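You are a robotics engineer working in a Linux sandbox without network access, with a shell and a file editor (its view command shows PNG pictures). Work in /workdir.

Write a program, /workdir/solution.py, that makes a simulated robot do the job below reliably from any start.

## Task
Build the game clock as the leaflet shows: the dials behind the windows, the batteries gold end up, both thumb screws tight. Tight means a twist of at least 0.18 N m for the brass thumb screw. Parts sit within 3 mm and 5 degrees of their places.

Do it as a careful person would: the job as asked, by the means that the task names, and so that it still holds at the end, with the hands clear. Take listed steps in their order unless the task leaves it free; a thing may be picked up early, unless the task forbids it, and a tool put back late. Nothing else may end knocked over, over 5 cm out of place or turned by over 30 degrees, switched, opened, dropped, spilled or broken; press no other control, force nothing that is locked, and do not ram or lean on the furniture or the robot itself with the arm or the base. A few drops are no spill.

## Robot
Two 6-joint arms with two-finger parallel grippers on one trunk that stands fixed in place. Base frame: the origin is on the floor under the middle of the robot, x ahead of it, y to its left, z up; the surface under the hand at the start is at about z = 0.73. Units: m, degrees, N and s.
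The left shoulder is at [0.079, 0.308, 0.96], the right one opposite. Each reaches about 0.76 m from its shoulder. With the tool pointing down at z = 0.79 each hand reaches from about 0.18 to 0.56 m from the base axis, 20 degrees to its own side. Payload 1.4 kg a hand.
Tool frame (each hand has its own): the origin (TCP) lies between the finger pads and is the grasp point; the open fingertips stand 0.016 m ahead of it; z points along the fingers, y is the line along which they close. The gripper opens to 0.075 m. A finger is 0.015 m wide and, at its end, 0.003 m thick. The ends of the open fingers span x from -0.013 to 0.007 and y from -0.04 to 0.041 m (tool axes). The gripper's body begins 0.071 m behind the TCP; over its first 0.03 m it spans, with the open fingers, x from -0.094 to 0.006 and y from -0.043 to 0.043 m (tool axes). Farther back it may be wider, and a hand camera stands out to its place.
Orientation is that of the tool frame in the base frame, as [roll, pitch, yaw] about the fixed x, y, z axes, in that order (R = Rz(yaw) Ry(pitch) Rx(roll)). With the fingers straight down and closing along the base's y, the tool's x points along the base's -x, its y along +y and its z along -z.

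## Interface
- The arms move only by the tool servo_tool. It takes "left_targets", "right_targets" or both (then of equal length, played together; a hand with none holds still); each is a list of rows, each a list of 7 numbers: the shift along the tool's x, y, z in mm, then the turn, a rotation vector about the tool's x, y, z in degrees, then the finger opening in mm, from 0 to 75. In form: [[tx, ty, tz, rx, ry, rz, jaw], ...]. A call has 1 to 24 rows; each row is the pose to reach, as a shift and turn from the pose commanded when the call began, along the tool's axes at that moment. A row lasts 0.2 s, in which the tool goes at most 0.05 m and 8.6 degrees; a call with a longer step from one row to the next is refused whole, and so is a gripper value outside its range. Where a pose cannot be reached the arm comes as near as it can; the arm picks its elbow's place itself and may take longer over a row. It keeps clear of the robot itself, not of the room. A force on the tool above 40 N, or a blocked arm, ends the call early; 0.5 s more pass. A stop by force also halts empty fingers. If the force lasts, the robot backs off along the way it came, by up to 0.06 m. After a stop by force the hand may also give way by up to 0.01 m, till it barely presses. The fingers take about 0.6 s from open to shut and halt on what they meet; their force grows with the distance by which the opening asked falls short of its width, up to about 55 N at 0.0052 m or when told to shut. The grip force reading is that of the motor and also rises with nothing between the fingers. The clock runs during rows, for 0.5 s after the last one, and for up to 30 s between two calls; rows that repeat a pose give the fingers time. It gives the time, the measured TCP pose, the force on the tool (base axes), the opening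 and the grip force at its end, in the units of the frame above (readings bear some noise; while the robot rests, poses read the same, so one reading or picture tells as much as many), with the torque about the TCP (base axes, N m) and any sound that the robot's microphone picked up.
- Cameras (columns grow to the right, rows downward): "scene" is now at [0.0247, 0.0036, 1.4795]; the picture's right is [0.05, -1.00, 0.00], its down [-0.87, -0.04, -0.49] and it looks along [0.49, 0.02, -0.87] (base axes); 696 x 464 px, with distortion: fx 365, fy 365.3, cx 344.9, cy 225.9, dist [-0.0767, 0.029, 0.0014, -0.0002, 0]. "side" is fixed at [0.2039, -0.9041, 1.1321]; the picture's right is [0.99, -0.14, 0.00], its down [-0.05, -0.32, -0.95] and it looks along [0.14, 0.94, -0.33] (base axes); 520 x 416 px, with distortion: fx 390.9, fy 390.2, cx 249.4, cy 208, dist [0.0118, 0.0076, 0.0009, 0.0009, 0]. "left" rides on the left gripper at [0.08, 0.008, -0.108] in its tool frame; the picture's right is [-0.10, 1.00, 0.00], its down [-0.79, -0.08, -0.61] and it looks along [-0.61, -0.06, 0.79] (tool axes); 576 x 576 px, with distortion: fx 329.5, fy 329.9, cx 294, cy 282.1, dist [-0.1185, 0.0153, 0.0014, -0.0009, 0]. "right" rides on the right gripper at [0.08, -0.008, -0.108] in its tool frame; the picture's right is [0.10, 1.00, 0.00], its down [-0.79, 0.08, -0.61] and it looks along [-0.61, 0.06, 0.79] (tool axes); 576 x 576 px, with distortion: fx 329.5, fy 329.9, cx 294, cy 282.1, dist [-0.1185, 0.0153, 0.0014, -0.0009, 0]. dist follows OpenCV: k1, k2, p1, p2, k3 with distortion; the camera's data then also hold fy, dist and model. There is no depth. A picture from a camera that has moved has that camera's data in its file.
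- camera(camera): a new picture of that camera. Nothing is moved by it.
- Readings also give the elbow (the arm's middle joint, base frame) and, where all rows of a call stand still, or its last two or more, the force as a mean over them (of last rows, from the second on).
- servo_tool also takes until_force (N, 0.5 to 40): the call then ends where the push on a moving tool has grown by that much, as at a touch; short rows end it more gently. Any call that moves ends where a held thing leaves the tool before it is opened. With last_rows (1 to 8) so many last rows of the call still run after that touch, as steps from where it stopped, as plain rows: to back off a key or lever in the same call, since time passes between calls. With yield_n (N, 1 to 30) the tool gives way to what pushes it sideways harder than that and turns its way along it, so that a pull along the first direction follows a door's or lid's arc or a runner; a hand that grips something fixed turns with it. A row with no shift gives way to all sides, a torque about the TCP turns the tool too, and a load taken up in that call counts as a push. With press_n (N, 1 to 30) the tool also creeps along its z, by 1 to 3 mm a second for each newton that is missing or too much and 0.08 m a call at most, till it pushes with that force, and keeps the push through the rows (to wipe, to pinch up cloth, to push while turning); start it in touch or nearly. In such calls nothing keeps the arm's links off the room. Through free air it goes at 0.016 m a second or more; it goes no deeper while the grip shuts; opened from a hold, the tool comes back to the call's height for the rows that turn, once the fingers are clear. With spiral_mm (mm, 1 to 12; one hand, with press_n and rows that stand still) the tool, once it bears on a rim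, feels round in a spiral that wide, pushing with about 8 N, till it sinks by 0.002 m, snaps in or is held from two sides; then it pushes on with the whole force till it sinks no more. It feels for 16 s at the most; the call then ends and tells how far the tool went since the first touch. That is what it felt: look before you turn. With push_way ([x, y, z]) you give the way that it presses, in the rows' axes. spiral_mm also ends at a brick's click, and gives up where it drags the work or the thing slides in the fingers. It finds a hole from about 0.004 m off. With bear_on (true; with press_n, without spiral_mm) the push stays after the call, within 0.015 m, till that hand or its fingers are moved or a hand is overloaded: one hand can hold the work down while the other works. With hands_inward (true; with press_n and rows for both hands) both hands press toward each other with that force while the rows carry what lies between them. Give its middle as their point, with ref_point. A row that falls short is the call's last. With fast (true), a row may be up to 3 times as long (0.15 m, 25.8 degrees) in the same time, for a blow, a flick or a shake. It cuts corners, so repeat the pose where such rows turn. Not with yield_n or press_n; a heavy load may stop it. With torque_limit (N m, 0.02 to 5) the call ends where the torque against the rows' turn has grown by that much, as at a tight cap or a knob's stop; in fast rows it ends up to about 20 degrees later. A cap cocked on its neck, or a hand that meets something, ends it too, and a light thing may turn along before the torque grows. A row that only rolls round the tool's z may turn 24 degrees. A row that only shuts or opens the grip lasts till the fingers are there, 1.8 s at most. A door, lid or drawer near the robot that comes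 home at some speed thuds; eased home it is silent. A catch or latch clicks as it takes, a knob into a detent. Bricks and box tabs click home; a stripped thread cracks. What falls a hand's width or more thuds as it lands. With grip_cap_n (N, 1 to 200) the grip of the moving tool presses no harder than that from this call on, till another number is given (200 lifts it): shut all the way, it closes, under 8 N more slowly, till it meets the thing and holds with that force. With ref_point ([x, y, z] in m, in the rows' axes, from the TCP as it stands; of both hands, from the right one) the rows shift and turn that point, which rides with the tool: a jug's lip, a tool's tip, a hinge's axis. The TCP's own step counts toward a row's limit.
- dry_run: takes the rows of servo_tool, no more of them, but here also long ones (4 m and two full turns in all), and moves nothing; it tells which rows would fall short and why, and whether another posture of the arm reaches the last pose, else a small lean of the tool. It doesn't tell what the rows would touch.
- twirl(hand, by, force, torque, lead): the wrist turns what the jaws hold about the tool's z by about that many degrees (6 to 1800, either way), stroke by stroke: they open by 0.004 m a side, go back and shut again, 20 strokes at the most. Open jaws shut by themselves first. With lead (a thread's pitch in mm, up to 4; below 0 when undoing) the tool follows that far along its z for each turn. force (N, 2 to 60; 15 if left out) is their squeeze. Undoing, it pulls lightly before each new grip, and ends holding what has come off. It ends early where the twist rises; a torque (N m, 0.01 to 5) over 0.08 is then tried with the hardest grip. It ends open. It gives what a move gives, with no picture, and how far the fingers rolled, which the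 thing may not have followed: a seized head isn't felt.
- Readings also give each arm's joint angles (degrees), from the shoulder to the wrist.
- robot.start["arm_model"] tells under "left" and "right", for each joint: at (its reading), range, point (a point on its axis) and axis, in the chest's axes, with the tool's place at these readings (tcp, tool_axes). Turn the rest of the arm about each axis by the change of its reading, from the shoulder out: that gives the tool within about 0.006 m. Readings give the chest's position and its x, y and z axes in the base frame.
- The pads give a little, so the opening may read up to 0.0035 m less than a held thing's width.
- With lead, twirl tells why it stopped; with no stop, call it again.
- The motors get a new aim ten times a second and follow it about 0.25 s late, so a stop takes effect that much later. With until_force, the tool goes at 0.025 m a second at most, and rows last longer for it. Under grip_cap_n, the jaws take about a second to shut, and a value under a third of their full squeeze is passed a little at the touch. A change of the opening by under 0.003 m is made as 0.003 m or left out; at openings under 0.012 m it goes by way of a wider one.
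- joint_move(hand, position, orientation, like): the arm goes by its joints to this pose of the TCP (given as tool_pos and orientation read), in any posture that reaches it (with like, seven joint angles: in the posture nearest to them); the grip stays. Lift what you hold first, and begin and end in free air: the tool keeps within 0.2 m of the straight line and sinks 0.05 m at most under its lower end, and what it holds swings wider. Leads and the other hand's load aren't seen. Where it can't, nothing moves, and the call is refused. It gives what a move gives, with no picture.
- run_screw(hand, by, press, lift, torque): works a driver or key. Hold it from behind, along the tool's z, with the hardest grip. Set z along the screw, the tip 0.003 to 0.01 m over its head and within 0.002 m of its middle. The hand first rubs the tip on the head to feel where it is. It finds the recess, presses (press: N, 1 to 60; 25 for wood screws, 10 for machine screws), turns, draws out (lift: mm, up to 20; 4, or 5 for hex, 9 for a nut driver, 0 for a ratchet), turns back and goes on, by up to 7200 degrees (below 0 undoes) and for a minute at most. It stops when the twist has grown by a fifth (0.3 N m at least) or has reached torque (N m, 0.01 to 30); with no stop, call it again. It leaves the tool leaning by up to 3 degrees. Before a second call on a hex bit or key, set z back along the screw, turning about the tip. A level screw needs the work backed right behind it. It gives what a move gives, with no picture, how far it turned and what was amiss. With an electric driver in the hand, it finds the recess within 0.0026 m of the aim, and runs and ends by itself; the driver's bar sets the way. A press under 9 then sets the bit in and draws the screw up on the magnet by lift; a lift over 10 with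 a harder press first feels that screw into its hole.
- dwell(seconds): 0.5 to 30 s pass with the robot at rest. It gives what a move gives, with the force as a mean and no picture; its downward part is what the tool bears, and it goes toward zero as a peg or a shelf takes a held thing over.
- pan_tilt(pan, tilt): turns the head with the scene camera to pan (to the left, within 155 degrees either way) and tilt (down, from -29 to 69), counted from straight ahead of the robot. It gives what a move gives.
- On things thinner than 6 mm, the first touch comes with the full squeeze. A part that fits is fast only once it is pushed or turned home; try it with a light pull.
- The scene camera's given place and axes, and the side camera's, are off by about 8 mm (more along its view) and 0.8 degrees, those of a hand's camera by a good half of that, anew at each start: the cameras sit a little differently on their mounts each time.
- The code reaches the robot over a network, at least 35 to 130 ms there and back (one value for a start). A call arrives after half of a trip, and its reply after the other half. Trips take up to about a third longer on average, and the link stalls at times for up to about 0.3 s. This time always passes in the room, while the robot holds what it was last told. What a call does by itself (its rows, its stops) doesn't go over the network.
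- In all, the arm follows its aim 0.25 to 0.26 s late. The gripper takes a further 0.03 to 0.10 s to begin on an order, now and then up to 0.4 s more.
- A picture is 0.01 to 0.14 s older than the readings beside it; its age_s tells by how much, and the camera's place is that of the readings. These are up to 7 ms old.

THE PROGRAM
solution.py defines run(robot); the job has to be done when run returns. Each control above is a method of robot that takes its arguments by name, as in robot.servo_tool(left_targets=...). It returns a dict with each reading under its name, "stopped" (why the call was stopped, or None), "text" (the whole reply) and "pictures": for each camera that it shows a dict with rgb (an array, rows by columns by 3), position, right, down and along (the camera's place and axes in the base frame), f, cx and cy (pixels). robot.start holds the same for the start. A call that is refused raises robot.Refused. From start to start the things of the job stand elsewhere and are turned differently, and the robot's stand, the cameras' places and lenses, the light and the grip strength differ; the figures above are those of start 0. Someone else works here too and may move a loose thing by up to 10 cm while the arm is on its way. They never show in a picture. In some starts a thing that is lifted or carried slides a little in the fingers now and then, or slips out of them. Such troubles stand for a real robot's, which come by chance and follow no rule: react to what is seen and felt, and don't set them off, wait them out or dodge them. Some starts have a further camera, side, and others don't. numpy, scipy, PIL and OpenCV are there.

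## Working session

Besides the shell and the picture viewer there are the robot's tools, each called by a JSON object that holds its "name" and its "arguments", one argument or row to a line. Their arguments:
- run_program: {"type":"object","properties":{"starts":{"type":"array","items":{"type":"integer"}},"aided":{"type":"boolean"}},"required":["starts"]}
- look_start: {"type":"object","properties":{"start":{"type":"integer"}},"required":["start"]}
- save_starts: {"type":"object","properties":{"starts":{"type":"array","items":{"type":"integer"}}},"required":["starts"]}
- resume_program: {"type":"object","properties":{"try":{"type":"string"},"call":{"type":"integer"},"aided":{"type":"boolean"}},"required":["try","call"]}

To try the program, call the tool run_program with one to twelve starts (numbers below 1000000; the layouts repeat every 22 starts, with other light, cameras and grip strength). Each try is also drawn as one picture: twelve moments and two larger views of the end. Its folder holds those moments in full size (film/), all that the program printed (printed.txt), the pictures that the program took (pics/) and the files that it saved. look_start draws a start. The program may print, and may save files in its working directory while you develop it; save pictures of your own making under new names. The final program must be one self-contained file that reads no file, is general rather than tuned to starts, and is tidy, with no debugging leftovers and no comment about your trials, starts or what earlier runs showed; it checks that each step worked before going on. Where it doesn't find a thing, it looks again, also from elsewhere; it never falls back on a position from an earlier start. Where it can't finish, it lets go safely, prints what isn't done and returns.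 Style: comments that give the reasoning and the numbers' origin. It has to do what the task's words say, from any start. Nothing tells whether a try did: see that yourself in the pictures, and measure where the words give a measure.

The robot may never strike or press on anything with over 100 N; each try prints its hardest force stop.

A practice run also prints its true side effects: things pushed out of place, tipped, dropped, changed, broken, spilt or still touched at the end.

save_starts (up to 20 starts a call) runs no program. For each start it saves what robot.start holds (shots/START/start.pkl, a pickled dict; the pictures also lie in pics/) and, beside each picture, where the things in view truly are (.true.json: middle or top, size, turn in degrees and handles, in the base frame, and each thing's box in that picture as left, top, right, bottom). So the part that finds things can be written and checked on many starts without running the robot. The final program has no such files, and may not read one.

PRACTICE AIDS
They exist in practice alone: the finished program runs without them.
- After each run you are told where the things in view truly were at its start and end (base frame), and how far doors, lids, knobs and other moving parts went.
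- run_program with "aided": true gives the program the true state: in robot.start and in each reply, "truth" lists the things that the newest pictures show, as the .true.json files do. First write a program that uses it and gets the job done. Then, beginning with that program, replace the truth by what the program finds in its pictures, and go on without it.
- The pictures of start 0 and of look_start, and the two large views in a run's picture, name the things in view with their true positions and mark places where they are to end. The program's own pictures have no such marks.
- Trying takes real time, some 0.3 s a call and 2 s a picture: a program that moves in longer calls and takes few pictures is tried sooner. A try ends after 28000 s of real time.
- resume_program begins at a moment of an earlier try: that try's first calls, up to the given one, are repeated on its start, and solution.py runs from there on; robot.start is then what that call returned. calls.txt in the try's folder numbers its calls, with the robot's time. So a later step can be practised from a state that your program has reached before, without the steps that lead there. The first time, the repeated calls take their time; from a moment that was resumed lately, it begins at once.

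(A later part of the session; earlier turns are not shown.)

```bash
s=s.replace('misfit(seat, thing)','seat.misfit(case, thing)').replace('misfit(seat, self.thing)','seat.misfit(self.world.case, self.thing)').replace('misfit(self.seat, self.screw)','self.seat.misfit(case, self.screw)')
open('src/80_handling.py','w').write(s)
sub('70_grips.py','''    def prepare(self''','''    def misfit(self, case, thing):
        """How far a thing is from this seat: shift and turn in the case's axes."""
        return gap(self.local, like(self.kind, inv(case.pose()) @ thing.pose(), self.local))

    def prepare(self''')
sub('00_head.py','''class Trouble(''','''def say(*a):  # DEV
    print(*[np.round(x / np.repeat((MM, DEG), 3), 1).tolist() if np.shape(x) == (6,) else x for x in a])  # DEV


class Trouble(''')
sub('65_looking.py','''            if hand.route(hand.arm.q, q[i], hand.burden()):
                hand.travel(q[i])
                return q[i]
        return None
''','''            if hand.route(hand.arm.q, q[i], hand.burden()):
                hand.travel(q[i])
                return q[i]
        return None

    def forget(self, point, radius):
        """Takes the table round a point as not yet seen."""
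        self.covered[norm((self.spots - point)[:, :2]) < radius] = 0
''')
E
cat > src/85_job.py <<'E'
# ------------------------------------------------------------------------------------ job

class Builder:
    """Goes through the leaflet, one move at a time, and picks itself up when one goes wrong."""
    PATIENCE = 12  # moves, good or bad, that one step of the leaflet may take

    def __init__(self, robot):
        self.world = World(robot.start)
        self.hands = [Hand(robot, self.world, arm) for arm in self.world.arms]
        self.scout, self.planner = Scout(self.world, self.hands), Planner(self.world, self.hands)
        self.seats = self.planner.seats
        self.active = self.hands[0]  # the hand that moved last
        self.site = None  # where the case is to go, and the parts that are in the way there
        self.closed = 0  # the number of seats that are shut in, the top's included

    def use(self, hand):
        """Gives the table to one hand."""
        self.active = next(other for other in self.hands if other is not hand)
        self.active.park()
        self.active = hand
        return hand

    def todo(self):
        return [seat for seat in self.seats[self.closed:] if seat.thing is None]

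    def loose(self):
        seated = [seat.thing for seat in self.seats]
        return [t for t in self.world.things if t.kind in PINCHES and t.kind != "case" and t not in seated]

    # -- finding things

    def missing(self, seats):
        """The kinds of which fewer have been seen twice than these seats need."""
        kinds = [seat.kind for seat in seats]
        known = [t.kind for t in self.loose() if (t.parent if t.kind == "pane" and not t.root() else t).belief > 1]
        cases = [self.world.case] if self.world.case else self.world.named("case")
        return {kind for kind in kinds if known.count(kind) < kinds.count(kind)} | \
            (set() if any(case.belief > 1 for case in cases) else {"case"})

    def survey(self):
        """Looks over the table with both hands in turn, until all parts are known and a further
        picture would add less than about 250 square cm."""
        for hand in self.hands:
            hand.grip(0)
            hand.look()
        gains = [np.inf]
        for turns in range(10):
            hand = self.use(self.hands[turns % 2])
            gains += [self.scout.sweep(hand) for _ in range(4)]
            if turns and not self.missing(self.seats) and max(gains[-5], gains[-1]) < 45:
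                break

    def nearest_hand(self, point):
        return min(self.hands, key=lambda hand: norm(hand.arm.base[:3, 3] - point)
                   - 0.1 * (hand is self.active) + (hand.held() is not None))

    def inspect(self, thing, **options):
        """Looks at a thing from elsewhere, with the hand that is nearer. Tells if it showed."""
        return self.scout.inspect(self.use(self.nearest_hand(thing.middle())), thing, **options)

    def seek(self, seats):
        """Looks for what these seats lack: first again at what was seen but once, then over the
        table, beginning where it has been forgotten."""
        for thing in list(self.world.children(None)):
            if thing.belief == 1 and thing in self.world.things and thing.kind in self.missing(seats):
                self.inspect(thing)
        for turns in range(6):
            if not self.missing(seats):
                return
            if turns == 2:
                self.scout.covered[:] = 0
            hand = self.use(self.hands[(self.hands.index(self.active) + (turns > 0)) % 2])
            for _ in range(3):
                if self.missing(seats):
                    self.scout.sweep(hand)
        if self.missing(seats):
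            raise Trouble("not found: " + ", ".join(self.missing(seats)))

    def choose_case(self):
        """Settles which thing is the case, and makes sure which side its windows are on."""
        self.seek([])
        case = self.world.named("case")[0]
        for _ in range(4):
            if case.facing < 3 and case in self.world.things:
                self.inspect(case)
        say("facing %.1f" % case.facing)  # DEV
        if case not in self.world.things or case.facing < 1:
            raise Trouble("the case's windows can't be made out")
        self.world.case = case

    # -- moving things

    def carry(self, thing, plan, seat=None):
        """Makes the next move of a plan (cost, Move). Tells whether that reached the goal."""
        cost, move = plan
        if not np.isfinite(cost):
            raise Trouble(f"there is no way to bring the {thing.kind} to its place", thing)
        say(thing.kind, move.hand.arm.name, "cost %.1f" % cost, move.end, "tilt %.0f/%.0f" % tuple(angle_between(np.array([move.start @ move.tool, move.goal @ move.tool])[:, :3, 2], -Z) / DEG), "skew %.0f" % (norm(gap(move.tool, move.approach)[3:]) / DEG), "t", move.hand.reply["time_s"])  # DEV
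        self.use(move.hand)
        carry = Carry(self.world, move, thing)
        if not thing.root():
            try:
                carry.pick()
            except Trouble:
                thing.failures.append(move.start @ move.approach)
                raise
        if seat and move.end is not None:
            carry.insert(seat)
        else:
            carry.put()
        return move.end is not None

    def set_down(self, thing):
        """Puts what a hand holds on the table, wherever there is room."""
        anywhere = np.zeros((1, 2, len(self.planner.grips[thing.kind].tool)))
        self.carry(thing, self.planner.plan(thing, thing.pose()[None], anywhere, aside=True))

    def choose_site(self):
        """The case mostly stands too far out for the hands to work in it."""
        if not self.closed:
            self.site = self.planner.site(self.world.case, self.todo(), self.loose())
            say("site", self.site and (np.round(self.site[0][:2, 3], 3), round(np.arctan2(self.site[0][1, 0], self.site[0][0, 0]) / DEG), [t.kind for t in self.site[1]]))  # DEV
        return self.site is not None

    def move_case(self):
        case, planner, (site, blockers) = self.world.case, self.planner, self.site
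        self.site = None
        if blockers:
            thing = blockers[0]
            seat = next(seat for seat in self.seats if seat.kind == thing.kind)
            if thing in self.world.things:
                self.carry(thing, planner.plan(thing, *planner.puts(thing, seat, site), [(case.shape, site)], True))
            self.site = site, blockers[1:]
        elif not self.carry(case, planner.plan(case, *planner.picks(case, site))):
            self.site = site, []

    def install(self, seat):
        """Makes one move toward filling a seat."""
        self.seek([seat])
        things = [t for t in self.loose() if t.kind == seat.kind]
        things = [t for t in things if t.root()] or things
        plans = [self.planner.plan(t, *self.planner.puts(t, seat, self.world.case.pose())) for t in things]
        best = np.argmin([plan[0] + 3 * (t.belief < 2) for t, plan in zip(things, plans)])
        if not np.isfinite(plans[best][0]) and not things[best].root() and self.choose_site():
            return
        if self.carry(things[best], plans[best], seat):
            self.confirm(seat)

    def confirm(self, seat):
        """Looks whether a part sits in its seat; if not, it is a loose part again."""
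        world, thing = self.world, seat.thing
        self.active.look()
        if thing.seen < world.pictures and not thing.hidden:
            self.inspect(thing, distance=0.17)
        off = seat.misfit(world.case, thing)
        say("  seated", thing.seen == world.pictures, thing.hidden, thing.belief, off)  # DEV
        # Along the line of sight a picture is good to about 3 mm.
        if thing.belief <= 0 or norm(off[:2]) > 3 * MM or off[2] > 4 * MM or norm(off[3:]) > 5 * DEG:
            seat.thing = None
            world.attach(thing, None)
            raise Trouble(f"the {thing.kind} is not in its seat", thing)
        if all(other.kind != seat.kind for other in self.todo()):
            world.sought.discard(seat.kind)
            for spare in [t for t in self.loose() if t.kind == seat.kind]:
                world.forget(spare)
        if seat.kind == "top":
            self.close_case(seat)

    def close_case(self, seat):
        """From here on the case and its top are one thing, and nothing inside shows."""
        world, case = self.world, self.world.case
        for thing in world.children(case):
            world.forget(thing)
        case.kind, case.shape = "closed case", SHAPES["closed case"]
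        world.sought = world.sought - {"case"} | {"closed case"}
        self.closed = self.seats.index(seat) + 1

    def tighten(self, seat):
        hand, tool, poses = self.planner.stroke(seat.thing)
        say("twirl", hand.arm.name, "tilt %.0f" % (angle_between(tool[:3, 2], -Z) / DEG), "stroke", 15 * len(poses) - 15, "t", hand.reply["time_s"])  # DEV
        Twirl(self.world, seat, self.use(hand), tool, poses).run()

    # -- when something goes wrong

    def recover(self, trouble):
        """Backs off, and finds out where things are now."""
        world, hand, suspect = self.world, self.active, trouble.thing
        if hand.lost_hold():
            suspect, hand.load = hand.held(), 0
            print(f"The {suspect.kind} was dropped.")
            self.scout.forget(suspect.middle(), 0.25)
            if suspect is world.case:
                world.reset(suspect, pose(suspect.pose()[:3, :3], (*suspect.pose()[:2, 3], TABLE)), spread(10, 3))
                suspect.belief = 1
            else:
                world.forget(suspect)
        if hand.arm.tool()[2, 3] < TABLE + 0.2:
            hand.rise(0.07)
        if suspect is not None and not suspect.root():
            self.scout.forget(suspect.middle(), 0.15)
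            if suspect.kind == "pane" and suspect in world.things:
                suspect = suspect.parent
            for _ in range(2):
                if suspect not in world.things or self.inspect(suspect):
                    break
            else:
                suspect.belief = min(suspect.belief, 1) - 1
                if suspect.parent is None and suspect is not world.case:
                    world.forget(suspect)

    # -- the whole job

    def next_step(self):
        """The name of the first step that is still to do, and a function that makes one move of it."""
        world = self.world
        for seat in self.seats[self.closed:]:
            if seat.thing and seat.thing.belief <= 0:
                print(f"The {seat.kind} has come out again.")
                world.forget(seat.thing)
                world.sought.add(seat.kind)
                seat.thing = None
        if world.case is None:
            return "finding the case", lambda: (self.choose_case(), self.choose_site())
        todo, held = self.todo(), self.active.held()
        if held and (self.site or not todo or held.kind != todo[0].kind) and not (self.site and held is world.case):
            return f"putting down the {held.kind}", lambda: self.set_down(held)
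        if world.case.belief < 2:
            return "finding the case", lambda: self.seek([])
        if self.site:
            return "placing the case", self.move_case
        if todo:
            return f"the {todo[0].kind} (part {self.seats.index(todo[0]) + 1})", lambda: self.install(todo[0])
        for seat in self.seats[-2:]:
            if seat.twist < Twirl.NEEDED:
                return f"tightening screw {self.seats.index(seat) - 8}", lambda: self.tighten(seat)
        return None, None

    def build(self):
        tries = {}
        while (step := self.next_step())[0]:
            name, move = step
            tries[name] = tries.get(name, 0) + 1
            if tries[name] > self.PATIENCE:
                print(f"Giving up on {name}.")
                return
            self.mark(name)  # DEV
            self.attempt(move)

    def attempt(self, move):
        """Makes a move; after trouble it recovers, and from trouble in that as well."""
        for _ in range(3):
            try:
                return move()
            except Trouble as trouble:
                print(f"Trouble: {trouble}.")
                move = lambda trouble=trouble: self.recover(trouble)

    def finish(self):
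        """Puts down what is held, takes the hands clear and says how things stand."""
        for hand in self.hands:
            if hand.held():
                self.attempt(lambda: self.set_down(hand.held()))
        for hand in sorted(self.hands, key=lambda hand: hand is not self.active):
            self.active = hand
            self.attempt(hand.park)
        undone = [f"the {seat.kind} is not in" for seat in self.todo()]
        undone += ["a screw is not tight" for seat in self.seats[-2:] if seat.thing and seat.twist < Twirl.NEEDED]
        twists = " and ".join(f"{seat.twist:.2f}" for seat in self.seats[-2:])
        print("Not done: " + "; ".join(undone) if undone else f"The clock is built; its screws took {twists} N m.")

    def mark(self, *a):  # DEV
        pass  # DEV


def run(robot):
    builder = Builder(robot)
    builder.attempt(builder.survey)
    builder.build()
    builder.finish()
E
python build.py; cat dev/fake.py
```

```text
import pickle,numpy as np,sys,os
os.chdir('/tmp');sys.path.insert(0,'/workdir')
import solution
class R:
    class Refused(Exception): pass
    def __init__(s): s.start=pickle.load(open('/workdir/shots/4/start.pkl','rb'));s.r=dict(s.start);s.T={}
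    def put(s,h,T): s.T[h]=T;s.r[h+'_tool_pos']=T[:3,3];s.r[h+'_orientation']=solution.Rotation.from_matrix(T[:3,:3]).as_euler('xyz',degrees=True);return s.r
    def joint_move(s,hand,position,orientation): return s.put(hand,solution.pose(solution.Rotation.from_euler('xyz',orientation,degrees=True).as_matrix(),position))
    def servo_tool(s,**k):
        h='left' if 'left_targets' in k else 'right';r=np.array(k[h+'_targets'][-1]);return s.put(h,s.T[h]@solution.nudge(r[:6]*np.repeat((1e-3,np.pi/180),3)))
    def camera(s,camera): return s.start
solution.run(R())
```

```bash
cd /workdir; ls; wc -l src/*.py; cat build.py
```

```text
build.py
dev
pics
runs
shots
solution.py
src
start0
v
    35 src/00_head.py
    75 src/10_geometry.py
    56 src/20_kinematics.py
   128 src/30_shapes.py
   100 src/35_parts.py
   294 src/40_vision.py
   115 src/45_arm.py
   384 src/50_world.py
    52 src/55_ground.py
   279 src/60_motion.py
   101 src/65_looking.py
    95 src/70_grips.py
   231 src/75_planning.py
   277 src/80_handling.py
   279 src/85_job.py
  2501 total
import glob,sys,re
final=len(sys.argv)>1 and sys.argv[1]=='final'
parts=[]
for f in sorted(glob.glob('/workdir/src/*.py')):
    s=open(f).read()
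    if final: s=''.join(l for l in s.splitlines(True) if not l.rstrip().endswith('# DEV'))
    parts.append(s.strip('\n')+'\n')
s=re.sub(r'\n{4,}','\n\n\n','\n\n'.join(parts))
if final: open('/workdir/solution.py','w').write(s)
else: open('/workdir/dev/sol.py','w').write(s)
```

```bash
cd /workdir; cat src/00_head.py src/10_geometry.py src/20_kinematics.py src/30_shapes.py
```

```text
"""Build the game clock with two soft arms and their hand cameras.

The arms' readings are degrees off and their joints stick, so nothing is done blind:

* every part has a solid model that is fitted to the edges in the hand cameras' pictures;
* one Kalman filter holds the poses of all parts together with the errors of both arms;
* grips and paths are searched against those models;
* a part is put into its hole by light, measured pecks, and is looked at afterwards.

Lengths are in metres and angles in radians, except in the part drawings (mm).
"""
import cv2
import numpy as np
from scipy.spatial.transform import Rotation

MM = 1e-3
DEG = np.pi / 180
TABLE = 0.73  # height of the table top, as the task gives it
X, Y, Z = np.eye(3)


def say(*a):  # DEV
    print(*[np.round(x / np.repeat((MM, DEG), 3), 1).tolist() if np.shape(x) == (6,) else x for x in a])  # DEV


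class Trouble(Exception):
    """A step did not work; the caller looks again, at this thing above all, and tries anew."""

    def __init__(self, message, thing=None):
        super().__init__(message)
        self.thing = thing


class Stopped(Trouble):
    """A move ended early."""
# ------------------------------------------------------------------------------- geometry
# A pose is a 4 x 4 matrix; a small motion is (shift, rotation vector). Most take stacks.

def turn(vector):
    vector = np.asarray(vector, float)
    return Rotation.from_rotvec(vector.reshape(-1, 3)).as_matrix().reshape(vector.shape + (3,))


def about(axis, angle):
    return turn(np.multiply.outer(angle, axis))


def pose(R=np.eye(3), p=(0, 0, 0)):
    T = np.zeros(np.broadcast_shapes(np.shape(R)[:-2], np.shape(p)[:-1]) + (4, 4))
    T[..., :3, :3], T[..., :3, 3], T[..., 3, 3] = R, p, 1
    return T


def shifted(T, shift):
    return pose(T[..., :3, :3], T[..., :3, 3] + shift)


def inv(T):
    R = np.swapaxes(T[..., :3, :3], -1, -2)
    return pose(R, -(R @ T[..., :3, 3:])[..., 0])


def apply(T, points):
    """Points (n, 3) under one pose or under each of a stack; one point (3,) likewise."""
    points = np.asarray(points, float)
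    if points.ndim == 1:
        return T[..., :3, :3] @ points + T[..., :3, 3]
    return points @ np.swapaxes(T[..., :3, :3], -1, -2) + T[..., None, :3, 3]


def nudge(motion):
    return pose(turn(motion[..., 3:]), motion[..., :3])


def gap(A, B):
    """The motion in A's axes that leads from A to B."""
    D = inv(A) @ B
    return np.concatenate([D[..., :3, 3], Rotation.from_matrix(D[..., :3, :3]).as_rotvec()], -1)


def adjoint(T):
    """Carries a small motion from the axes of T into those of its parent."""
    R = T[:3, :3]
    return np.block([[R, np.cross(T[:3, 3], R.T).T], [np.zeros((3, 3)), R]])


def norm(v):
    return np.sqrt(np.sum(np.square(v), -1))


def unit(v):
    return v / (norm(v)[..., None] + 1e-12)


def angle_between(a, b):
    return np.arctan2(norm(np.cross(a, b)), np.sum(np.multiply(a, b), -1))


def swing(a, b):
    """The least rotation that takes direction a to direction b."""
    return about(unit(np.cross(a, b)), angle_between(a, b))


def spread(shift, rotation):
    """Covariance of a small motion from standard deviations in mm and degrees."""
    return np.diag(np.r_[np.broadcast_to(shift, 3) * MM, np.broadcast_to(rotation, 3) * DEG] ** 2)


def grid(*axes):
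    return np.stack(np.meshgrid(*axes, indexing="ij"), -1).reshape(-1, len(axes))
# ----------------------------------------------------------------------------- kinematics
# The chain of robot.start["arm_model"], restated with zero angles where the upper arm stands
# upright, the forearm level and the fingers point down.

UPPER_ARM, FOREARM, WRIST_DROP = 0.264, np.array([0.245, 0, 0.06]), 0.074
JOINTS = (((0, 0, 0), Z), ((0.02, 0, 0), Y), (UPPER_ARM * Z, Y), (FOREARM, Y),
          (-WRIST_DROP * Z, X), ((0, 0, 0), Z))
FLANGE = pose(np.diag([-1.0, 1, -1]), (-0.044, 0, -0.1663))
LOW = np.array([-148, -88, -88, -178, -88, -118]) * DEG
HIGH = np.array([173, 118, 85, -2, 88, 118]) * DEG


def chain(base, q):
    """The frames of the six joints and of the tool, for joint angles (..., 6)."""
    frames = [base]
    for j, (offset, axis) in enumerate(JOINTS):
        frames.append(frames[-1] @ pose(about(axis, q[..., j]), offset))
    return frames[1:] + [frames[-1] @ FLANGE]


def solve(base, tool):
    """Joint angles (elbow up) for tool poses; NaN where the arm is too short."""
    wrist = inv(base) @ tool @ inv(FLANGE)
    p = wrist[..., :3, 3]
    q1 = np.arctan2(p[..., 1], p[..., 0])
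    R = about(Z, -q1) @ wrist[..., :3, :3]
    pitch = np.arctan2(R[..., 0, 2], R[..., 2, 2])
    out = np.hypot(p[..., 0], p[..., 1]) - JOINTS[1][0][0] + WRIST_DROP * np.sin(pitch)
    up = p[..., 2] + WRIST_DROP * np.cos(pitch)
    fore = norm(FOREARM)
    cosine = (out ** 2 + up ** 2 - UPPER_ARM ** 2 - fore ** 2) / (2 * UPPER_ARM * fore)
    bend = np.arccos(np.where(np.abs(cosine) <= 1, cosine, np.nan))
    q2 = np.arctan2(out, up) - np.arctan2(fore * np.sin(bend), UPPER_ARM + fore * np.cos(bend))
    q3 = bend - np.arctan2(FOREARM[0], FOREARM[2])
    return np.stack([q1, q2, q3, pitch - q2 - q3, -np.arcsin(np.clip(R[..., 1, 2], -1, 1)),
                     np.arctan2(R[..., 1, 0], R[..., 1, 1])], -1)


def jacobian(frames):
    """Motion of the tool per joint, as (velocity of the base origin, spin) in base axes."""
    axes = np.stack([F[..., :3, :3] @ axis for F, (_, axis) in zip(frames, JOINTS)], -2)
    points = np.stack([F[..., :3, 3] for F in frames[:6]], -2)
    return np.swapaxes(np.concatenate([np.cross(points, axes), axes], -1), -1, -2)


def levers(frames, point, force):
    """The torque on each joint of a force that acts at a point."""
    return np.einsum("...ij,...i->...j", jacobian(frames),
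                     np.concatenate([np.broadcast_to(force, point.shape), np.cross(point, force)], -1))


def room(q):
    """How far the joints are from their limits; the elbow's limit is the stretched arm."""
    stretch = q[..., 2] + np.arctan2(FOREARM[0], FOREARM[2])
    least = np.minimum(np.minimum(q - LOW, HIGH - q).min(-1), stretch - 12 * DEG)
    return np.nan_to_num(least, nan=-1.0)
# --------------------------------------------------------------------------------- shapes

# Colours as a white-balanced hand camera shows them when the table's green reads 85.
PAINT = {"table": (37, 85, 85), "wood": (72, 40, 23), "pine": (170, 155, 120),
         "brass": (125, 98, 18), "orange": (145, 58, 17), "red": (135, 30, 30),
         "blue": (9, 29, 80), "dark": (24, 25, 28), "white": (178, 180, 180),
         "hole": (5, 5, 5), "steel": (45, 62, 62), "thread": (140, 140, 135), "slot": (95, 80, 60),
         "glass": (120, 135, 140), "bezel": (70, 80, 15)}
COLOURS = list(PAINT)
UNSEEN = len(COLOURS)  # the label of pixels that tell nothing


def box(colour, x, y, z, solid=True):
    span = np.sort([x, y, z], 1) * MM
    return span.mean(1), np.diff(span)[:, 0] / 2, (0, 1, 2), False, COLOURS.index(colour), solid


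def rod(colour, radius, span, at=(0, 0), axis=2, solid=True):
    """A cylinder along z or y. Its numbers are kept in an order that puts the axis last."""
    return (np.r_[at, np.mean(span)] * MM, np.array([radius, radius, np.ptp(span) / 2]) * MM,
            (0, 1, 2) if axis == 2 else (0, 2, 1), True, COLOURS.index(colour), solid)


def disc(colour, radius, level, at=(0, 0), axis=2):
    """A hole or a ring, drawn as a film on the face that lies at this level."""
    return rod(colour, radius, (level - 0.1, level + 0.1), at, axis, solid=False)


class Shape:
    """A union of boxes and cylinders."""

    def __init__(self, pieces):
        self.centre, self.half, self.order, self.round, self.colour, self.solid = map(
            np.array, zip(*pieces))
        self.back = np.argsort(self.order, 1)
        every = np.arange(len(pieces))
        self.corners = np.stack([self.place(every, c) for c in grid(*[(-1, 1)] * 3)], 1)
        self.low, self.high = self.corners.min((0, 1)), self.corners.max((0, 1))
        self.middle, self.radius = (self.low + self.high) / 2, norm(self.high - self.low) / 2
        self.skin, self.normal, self.tint, self.area = self.surface(self.radius / 9)
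        self.body = self.surface(max(self.radius / 7, 3 * MM), rims=True)[0]

    def place(self, piece, u):
        """Points of pieces, from coordinates that run from -1 to 1 across each."""
        return np.take_along_axis(self.centre[piece] + self.half[piece] * u, self.back[piece], -1)

    def surface(self, step, rims=False):
        """Points on the outside, with their normals, colours and the area each stands for."""
        piece, spots, normals, areas = [], [], [], []
        for i, half in enumerate(self.half):
            counts = np.maximum(np.round(2 * half / step), 1).astype(int)
            ticks = [np.linspace(-1, 1, n + 1) if rims else (np.arange(n) + 0.5) * 2 / n - 1
                     for n in counts]
            cell = 2 * half / counts
            faces = []
            for k in (2,) if self.round[i] else range(3):
                for side in (-1, 1):
                    u = grid(*ticks[:k], [side], *ticks[k + 1:])
                    u = u[norm(u[:, :2]) <= 1] if self.round[i] else u
                    faces.append((u, np.eye(3)[k] * side + 0 * u, cell.prod() / cell[k]))
            if self.round[i]:
                n = max(8, 3 * counts[0])
                a, z = grid(np.arange(n) * 2 * np.pi / n, ticks[2]).T
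                u = np.c_[np.cos(a), np.sin(a), z]
                faces.append((u, u * (1, 1, 0), 2 * np.pi * half[0] / n * cell[2]))
            for u, normal, area in faces:
                piece += [i] * len(u)
                areas += [area] * len(u)
                spots.append(u)
                normals.append(normal[:, self.back[i]])
        piece, normals = np.array(piece), np.vstack(normals)
        points = self.place(piece, np.vstack(spots))
        outside = self.distances(points + normals * 0.02 * MM).min(-1) > 0
        outside &= self.solid[piece] | (not rims)
        return points[outside], normals[outside], self.colour[piece][outside], np.array(areas)[outside]

    def distances(self, points, pieces=slice(None)):
        """Signed distance of points from each piece (a lower bound near its edges)."""
        half, rods = self.half[pieces], self.round[pieces]
        d = np.abs(points[..., self.order[pieces]] - self.centre[pieces])
        d[..., rods, 0] = d[..., rods, 1] = np.hypot(d[..., rods, 0], d[..., rods, 1])
        d -= half
        d[..., rods, 1] = -1
        return norm(np.maximum(d, 0)) + np.minimum(d.max(-1), 0)

    def distance(self, points):
        batches = np.array_split(points, len(points) // 4000 + 1)
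        return np.concatenate([self.distances(batch, self.solid).min(-1) for batch in batches])

    def cast(self, eye, rays):
        """Where rays first meet the shape: their length, the colour and the kind of face."""
        start = (eye[self.order] - self.centre).astype(np.float32)
        way = rays.astype(np.float32)[:, self.order] + np.float32(1e-9)
        middle, across = -start / way, self.half.astype(np.float32) / np.abs(way)
        near, far = middle - across, middle + across
        r = self.round
        a = np.sum(way[:, r, :2] ** 2, -1)
        middle = -np.sum(way[:, r, :2] * start[r, :2], -1) / a
        miss = (way[:, r, 0] * start[r, 1] - way[:, r, 1] * start[r, 0]) ** 2 / a
        across = np.sqrt(np.maximum(self.half[r, 0] ** 2 - miss, 0) / a)
        near[:, r, :2], far[:, r, :2] = (middle - across)[..., None], (middle + across)[..., None]
        length = near.max(-1)
        length[(length >= far.min(-1)) | (length <= 0)] = np.inf
        every, first = np.arange(len(rays)), length.argmin(1)
        return length[every, first], self.colour[first], self.order[first, near[every, first].argmax(-1)]

    def edges(self, eye, step):
        """Points along all edges and outlines: their piece, place in it and direction."""
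        piece, spots, ways = [], [], []
        for i, half in enumerate(self.half):
            ticks = [(np.arange(n) + 0.5) * 2 / max(n, 1) - 1
                     for n in np.round(2 * half / step).astype(int)]
            if self.round[i]:
                n = max(10, int(2 * np.pi * half[0] / step))
                a, z = grid(np.arange(n) * 2 * np.pi / n, (-1, 1)).T
                rims = np.c_[np.cos(a), np.sin(a), z], np.c_[-np.sin(a), np.cos(a), 0 * z]
                x, y, _ = eye[self.order[i]] - self.centre[i]
                graze = np.arccos(min(1, half[0] / np.hypot(x, y)))
                a, z = grid(np.arctan2(y, x) + np.array([-graze, graze]), ticks[2]).T
                lines = [rims, (np.c_[np.cos(a), np.sin(a), z], Z)]
            else:
                lines = [(grid(*[ticks[k] if j == k else (-1, 1) for j in range(3)]), np.eye(3)[k])
                         for k in range(3)]
            for u, way in lines:
                piece += [i] * len(u)
                spots.append(u)
                ways.append((way + 0 * u)[:, self.back[i]])
        return np.array(piece), np.vstack(spots), np.vstack(ways)
```

```bash
cd /workdir; cat src/35_parts.py src/45_arm.py
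```

```text
# ---------------------------------------------------------------------------------- parts
# Drawings in mm, measured in close pictures. Each part stands upright on z = 0, with x along
# it; windows and dials face -y.

def both(make):
    return make(-1) + make(1)


def plunger(colour):
    return [rod(colour, 11.9, (28, 40)), rod("steel", 3.7, (0, 28))]


def windows():
    return both(lambda s: [rod("bezel", 30.5, (-37, -36), (s * 43, 49), 1),
                           disc("steel", 26.8, -37, (s * 43, 49), 1)])


def fittings(level):
    """Handle, bushes and screw holes on the top's face, which lies at this level."""
    return [box("brass", (-16.5, 16.5), (-6.5, 6.5), (level, level + 16.6))] + both(
        lambda s: [rod("brass", 8.1, (level, level + 8.3), (s * 43, 0)),
                   disc("hole", 4, level + 8.3, (s * 43, 0)), disc("hole", 3.6, level, (s * 95, 0))])


DRAWINGS = {
    "case": [box("wood", (-82, 82), (-36, -30), (2, 104)), box("wood", (-82, 82), (30, 36), (2, 104)),
             box("dark", (-82, 82), (-30, 30), (2.5, 16)), box("dark", (-82, 82), (5.5, 30), (16, 74)),
             box("dark", (-10.4, 10.4), (-26, 5.5), (16, 74)), box("dark", (-6, 6), (-26, 30), (74, 92)),
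             rod("steel", 1.7, (92, 102))] + windows()
    + both(lambda s: [box("wood", (s * 82, s * 108), (-36, 36), (2, 104)),
                      box("dark", (s * 75.6, s * 82), (-26, 5.5), (16, 74)),
                      box("dark", (-6, 6), (s * 7, s * 9.3), (92, 96.5)),
                      disc("brass", 5.7, 104, (s * 95, 0)), disc("hole", 2.7, 104.1, (s * 95, 0)),
                      disc("hole", 7.3, 74, (s * 43, 19.3))]),
    "closed case": [box("wood", (-108, 108), (-36, 36), (2, 110.4))] + windows() + fittings(110.4),
    "pane": [box("glass", (-81, 81), (-1.5, 1.5), (0, 86))],
    "movement": [box("dark", (-32, 32), (-14.6, 14.8), (0, 64)),
                 box("white", (-32, 32), (-14.8, -14.6), (0, 64)), box("red", (-6.9, 6.9), (5, 14.8), (64, 76))],
    "battery": [rod("blue", 6.8, (0, 34.7)), rod("brass", 6.8, (34.7, 48.7)), rod("white", 2.6, (48.7, 50))],
    "rocker": [box("orange", (-55, 55), (-6.1, 6.1), (0, 8)), disc("hole", 2.2, 8), disc("hole", 2.2, 0)],
    "top": [box("wood", (-108, 108), (-36, 36), (6, 12.4)), box("wood", (-70, 70), (-10, 10), (0, 6))]
    + fittings(12.4),
    "black plunger": plunger("dark"),
    "white plunger": plunger("white"),
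    "screw": [rod("brass", 11.8, (21, 31)), rod("brass", 6.7, (16, 21)), rod("thread", 2.4, (0, 16))],
    "holder": [box("pine", (-80, 80), (-25, 25), (0, 22))],
    "rocker rest": [box("pine", (-50, 50), (-20, 20), (0, 2))]
    + both(lambda s: [box("pine", (s * 36, s * 44), (-20, 20), (2, 12))]),
    "pane holder": [box("pine", (-95, 95), (-25, 25), (0, 20)),
                    box("slot", (-82, 82), (-2, 2), (19.9, 20.1), solid=False)],
}
SHAPES = {kind: Shape(pieces) for kind, pieces in DRAWINGS.items()}
ROUND = ("battery", "black plunger", "white plunger", "screw")
HALF_TURN = pose(about(Z, np.pi))

# The colour by which each kind is first noticed, large and sure kinds before small ones.
SIGNS = {"wood": ("case", "closed case", "top"), "pine": ("pane holder", "holder", "rocker rest"),
         "red": ("movement",), "orange": ("rocker",), "blue": ("battery",), "brass": ("screw",),
         "white": ("white plunger",), "dark": ("black plunger",)}

# How things can lie: turned about their x and y by so many degrees. A screw or a plunger on
# its side leans on its head's rim and on its tip.
LIES = {"movement": ((0, 0), (90, 0), (-90, 0), (0, 90), (0, -90)),
        "battery": ((0, 0), (90, 0)), "rocker": ((0, 0), (90, 0)),
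        "black plunger": ((0, 0), (74, 0), (180, 0)), "white plunger": ((0, 0), (74, 0), (180, 0)),
        "screw": ((66, 0), (90, 0), (180, 0))}


def alike(kind, T):
    """The poses in which a part at T is just the same."""
    if kind in ROUND:
        # Counted from the one whose y is level, the line along which a lying part is gripped.
        level = T @ pose(about(Z, np.arctan2(T[2, 1], T[2, 0]) * (abs(T[2, 2]) < 0.999)))
        return level @ pose(about(Z, np.arange(24) * 15 * DEG))
    if kind == "rocker":
        over = pose(about(X, np.pi), 8 * MM * Z)
        return T @ np.array([np.eye(4), HALF_TURN, over, HALF_TURN @ over])
    return T @ np.array([np.eye(4), HALF_TURN][:1 + (kind in ("pane", "top"))])


def like(kind, T, wanted):
    """Of the poses that are like T, the one that is turned most nearly as the wanted one."""
    if kind in ROUND:
        return pose(swing(wanted[:3, 2], T[:3, 2]) @ wanted[:3, :3], T[:3, 3])
    poses = alike(kind, T)
    return poses[norm(gap(poses, wanted)[:, 3:]).argmin()]


def resting(kind, lie):
    """The pose of a part that lies so on z = 0, with its middle over the origin."""
    shape, R = SHAPES[kind], about(Y, lie[1] * DEG) @ about(X, lie[0] * DEG)
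    lowest = (shape.body @ R[2]).min() if any(lie) else 0
    return pose(R, -(R @ shape.middle) * (1, 1, 0) - lowest * Z)


RESTING = {kind: [resting(kind, lie) for lie in LIES.get(kind, [(0, 0)])] for kind in SHAPES}

# The least and the most that a blob of such a colour covers (square mm).
SIZES = {"wood": (3000, 90000), "pine": (1200, 50000), "red": (40, 900), "orange": (300, 4000),
         "blue": (30, 1800), "brass": (120, 1600), "white": (180, 1800), "dark": (180, 1800)}
# ------------------------------------------------------------------------ model of an arm

# A finger in the tool frame (mm), measured with the other hand's camera. At each z: the x of
# its slanted far edge and its thickness; the edge near the camera runs straight along z.
FINGER = np.array([(16, -6, 2.5), (0, -19, 4.5), (-12, -30, 7), (-35, -53, 14.5), (-46, -72, 19),
                   (-52, -94, 22), (-59, -94, 25)]) * MM
FINGER_NEAR = 6.5 * MM


def finger(z):
    return (np.interp(-z, -FINGER[:, 0], FINGER[:, k]) for k in (1, 2))


class Arm:
    """Where an arm truly is, from its readings and from the errors found so far.

    The errors come in six groups of six. For each joint: a fixed offset, sag in proportion
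    to the hand's lever, play that falls to the side of the last motion, and a drift that
    takes up the rest and is forgotten as the arm moves on. Then the small displacements of
    the arm's base and of the camera on its mount.
    """
    # The pitch and the lean of the wrist give the most: about 2 degrees for 0.3 m of lever.
    USUAL = np.array([[0] * 6, (0, 0.3, 0.1, 2.0, 2.4, 0), (-0.15, 0, 0, 0, -0.03, 0)] + [[0] * 6] * 3) * DEG
    DOUBT = np.r_[np.array([0.8, 0.8, 0.8, 2, 2, 2, 0.01, 0.3, 0.3, 0.7, 0.9, 1.5,
                            0.08, 0.05, 0.05, 0.08, 0.1, 0.1, 0.12, 0.12, 0.12, 0.2, 0.2, 0.2]) * DEG,
                  np.sqrt(np.diag(spread(1, (0.15, 0.15, 0.01)))), np.sqrt(np.diag(spread(5, 0.5)))]

    def __init__(self, name, slot, start):
        self.name, self.slots = name, slice(slot, slot + 36)
        points = np.add(start["arm_model"][name]["point"], start["chest position"])
        self.base = pose(p=np.round((*points[0, :2], points[1, 2]), 3))
        self.errors, self.side, self.q = self.USUAL.copy(), np.zeros(6), None
        self.read(start)
        picture = start["pictures"][name]
        axes = Rotation.from_matrix(np.c_[picture["right"], picture["down"], picture["along"]])
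        self.mount = inv(chain(self.base, self.q)[-1]) @ pose(axes.as_matrix(), picture["position"])
        self.lens, self.exposure, self.gauged = Lens(picture), PAINT["table"][1], []

    def read(self, reply):
        """Takes the motors' angles from the tool's pose, which is given more finely than they."""
        R = Rotation.from_euler("xyz", reply[self.name + "_orientation"], degrees=True).as_matrix()
        q = solve(self.base, pose(R, reply[self.name + "_tool_pos"]))
        if np.isnan(q).any():
            mirror = -1 if self.name == "left" else 1
            q = (np.delete(reply[self.name + "_joint angles"], 2) - (0, 0, 90, 90, 90, 0)) * DEG
            q *= (mirror, 1, 1, 1, -mirror, -mirror)
        self.q, self.width = q, max(reply[self.name + "_width"], 0)

    def lever(self, q):
        frames = chain(self.base, q)
        return levers(frames, apply(frames[-1], (-0.04, 0, -0.1)), -Z / 0.3)

    def bend(self, q, side):
        offset, sag, play, drift = self.errors[:4]
        return offset + sag * self.lever(q) + play * side + drift

    def frames(self, q=None, side=0):
        """The true frames at these motor angles, or as the arm stands."""
        if q is None:
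            q, side = self.q, self.side
        return chain(self.base @ nudge(self.errors[4]), q + self.bend(q, side))

    def tool(self, q=None, side=0):
        return self.frames(q, side)[-1]

    def angles(self, tool, side=0):
        """The motor angles that bring the tool to these true poses."""
        q = solve(self.base @ nudge(self.errors[4]), tool)
        known = np.nan_to_num(q)
        return q - self.bend(known - self.errors[0], side)

    def eye(self):
        return self.mount @ nudge(self.errors[5])

    def camera(self):
        return self.tool() @ self.eye()

    def sway(self, camera=False):
        """The motion of the tool or the camera, in base axes, for each of the errors."""
        J = jacobian(self.frames())
        return np.hstack([J, J * self.lever(self.q), J * self.side, J, adjoint(self.base),
                          adjoint(self.camera()) * camera])

    def mask(self, width, margin):
        """The pixels that the hand covers; below the fingers' roots nothing is of use."""
        mask = np.zeros(self.lens.size[::-1], np.uint8)
        for side in (-1, 1):
            rings = [[(x, side * (width / 2 + y), z) for x in (far, FINGER_NEAR) for y in (0, thick)]
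                     for z, far, thick in FINGER]
            rings = self.lens.project(apply(inv(self.eye()), np.array(rings))).round().astype(np.int32)
            for pair in zip(rings, rings[1:]):
                hull = cv2.convexHull(np.vstack(pair))
                cv2.fillConvexPoly(mask, hull, 1)
                cv2.polylines(mask, [hull], True, 1, 2 * margin + 1)
        root = self.lens.project(apply(inv(self.eye()), (FINGER_NEAR, 0, FINGER[-1, 0])))
        mask[int(root[1]) - 15:] = mask[:3] = mask[:, :3] = mask[:, -3:] = 1
        return mask > 0

    def finger_marks(self, T):
        """The outline of the fingertips, as marks for View.align; T is the tool in the camera."""
        z = np.linspace(14, -10, 13) * MM
        far, thick = finger(z)
        points, across = [], []
        for side in (-1, 1):
            outer = np.c_[0 * z + FINGER_NEAR, side * (self.width / 2 + thick), z]
            inner = np.c_[far, 0 * z + side * self.width / 2, z]
            tip = np.array([FINGER_NEAR, side * (self.width / 2 + FINGER[0, 2] / 2), FINGER[0, 0]])
            lines = [(outer, side * Y), (tip + np.outer(np.linspace(-0.4, 0.4, 5), Y * MM), Z)]
            for line, outward in lines + [(inner, -side * Y)] * (self.width > 0.03):
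                way = unit(np.cross(line - inv(T)[:3, 3], np.gradient(line, axis=0)))
                points.append(line)
                across.append(way * np.sign(way @ outward)[:, None])
        points = np.vstack(points)
        step = PAINT_MIX[COLOURS.index("table")] - PAINT_MIX[COLOURS.index("dark")]
        return points, np.vstack(across), step + 0 * points, np.zeros(len(points), bool)
```

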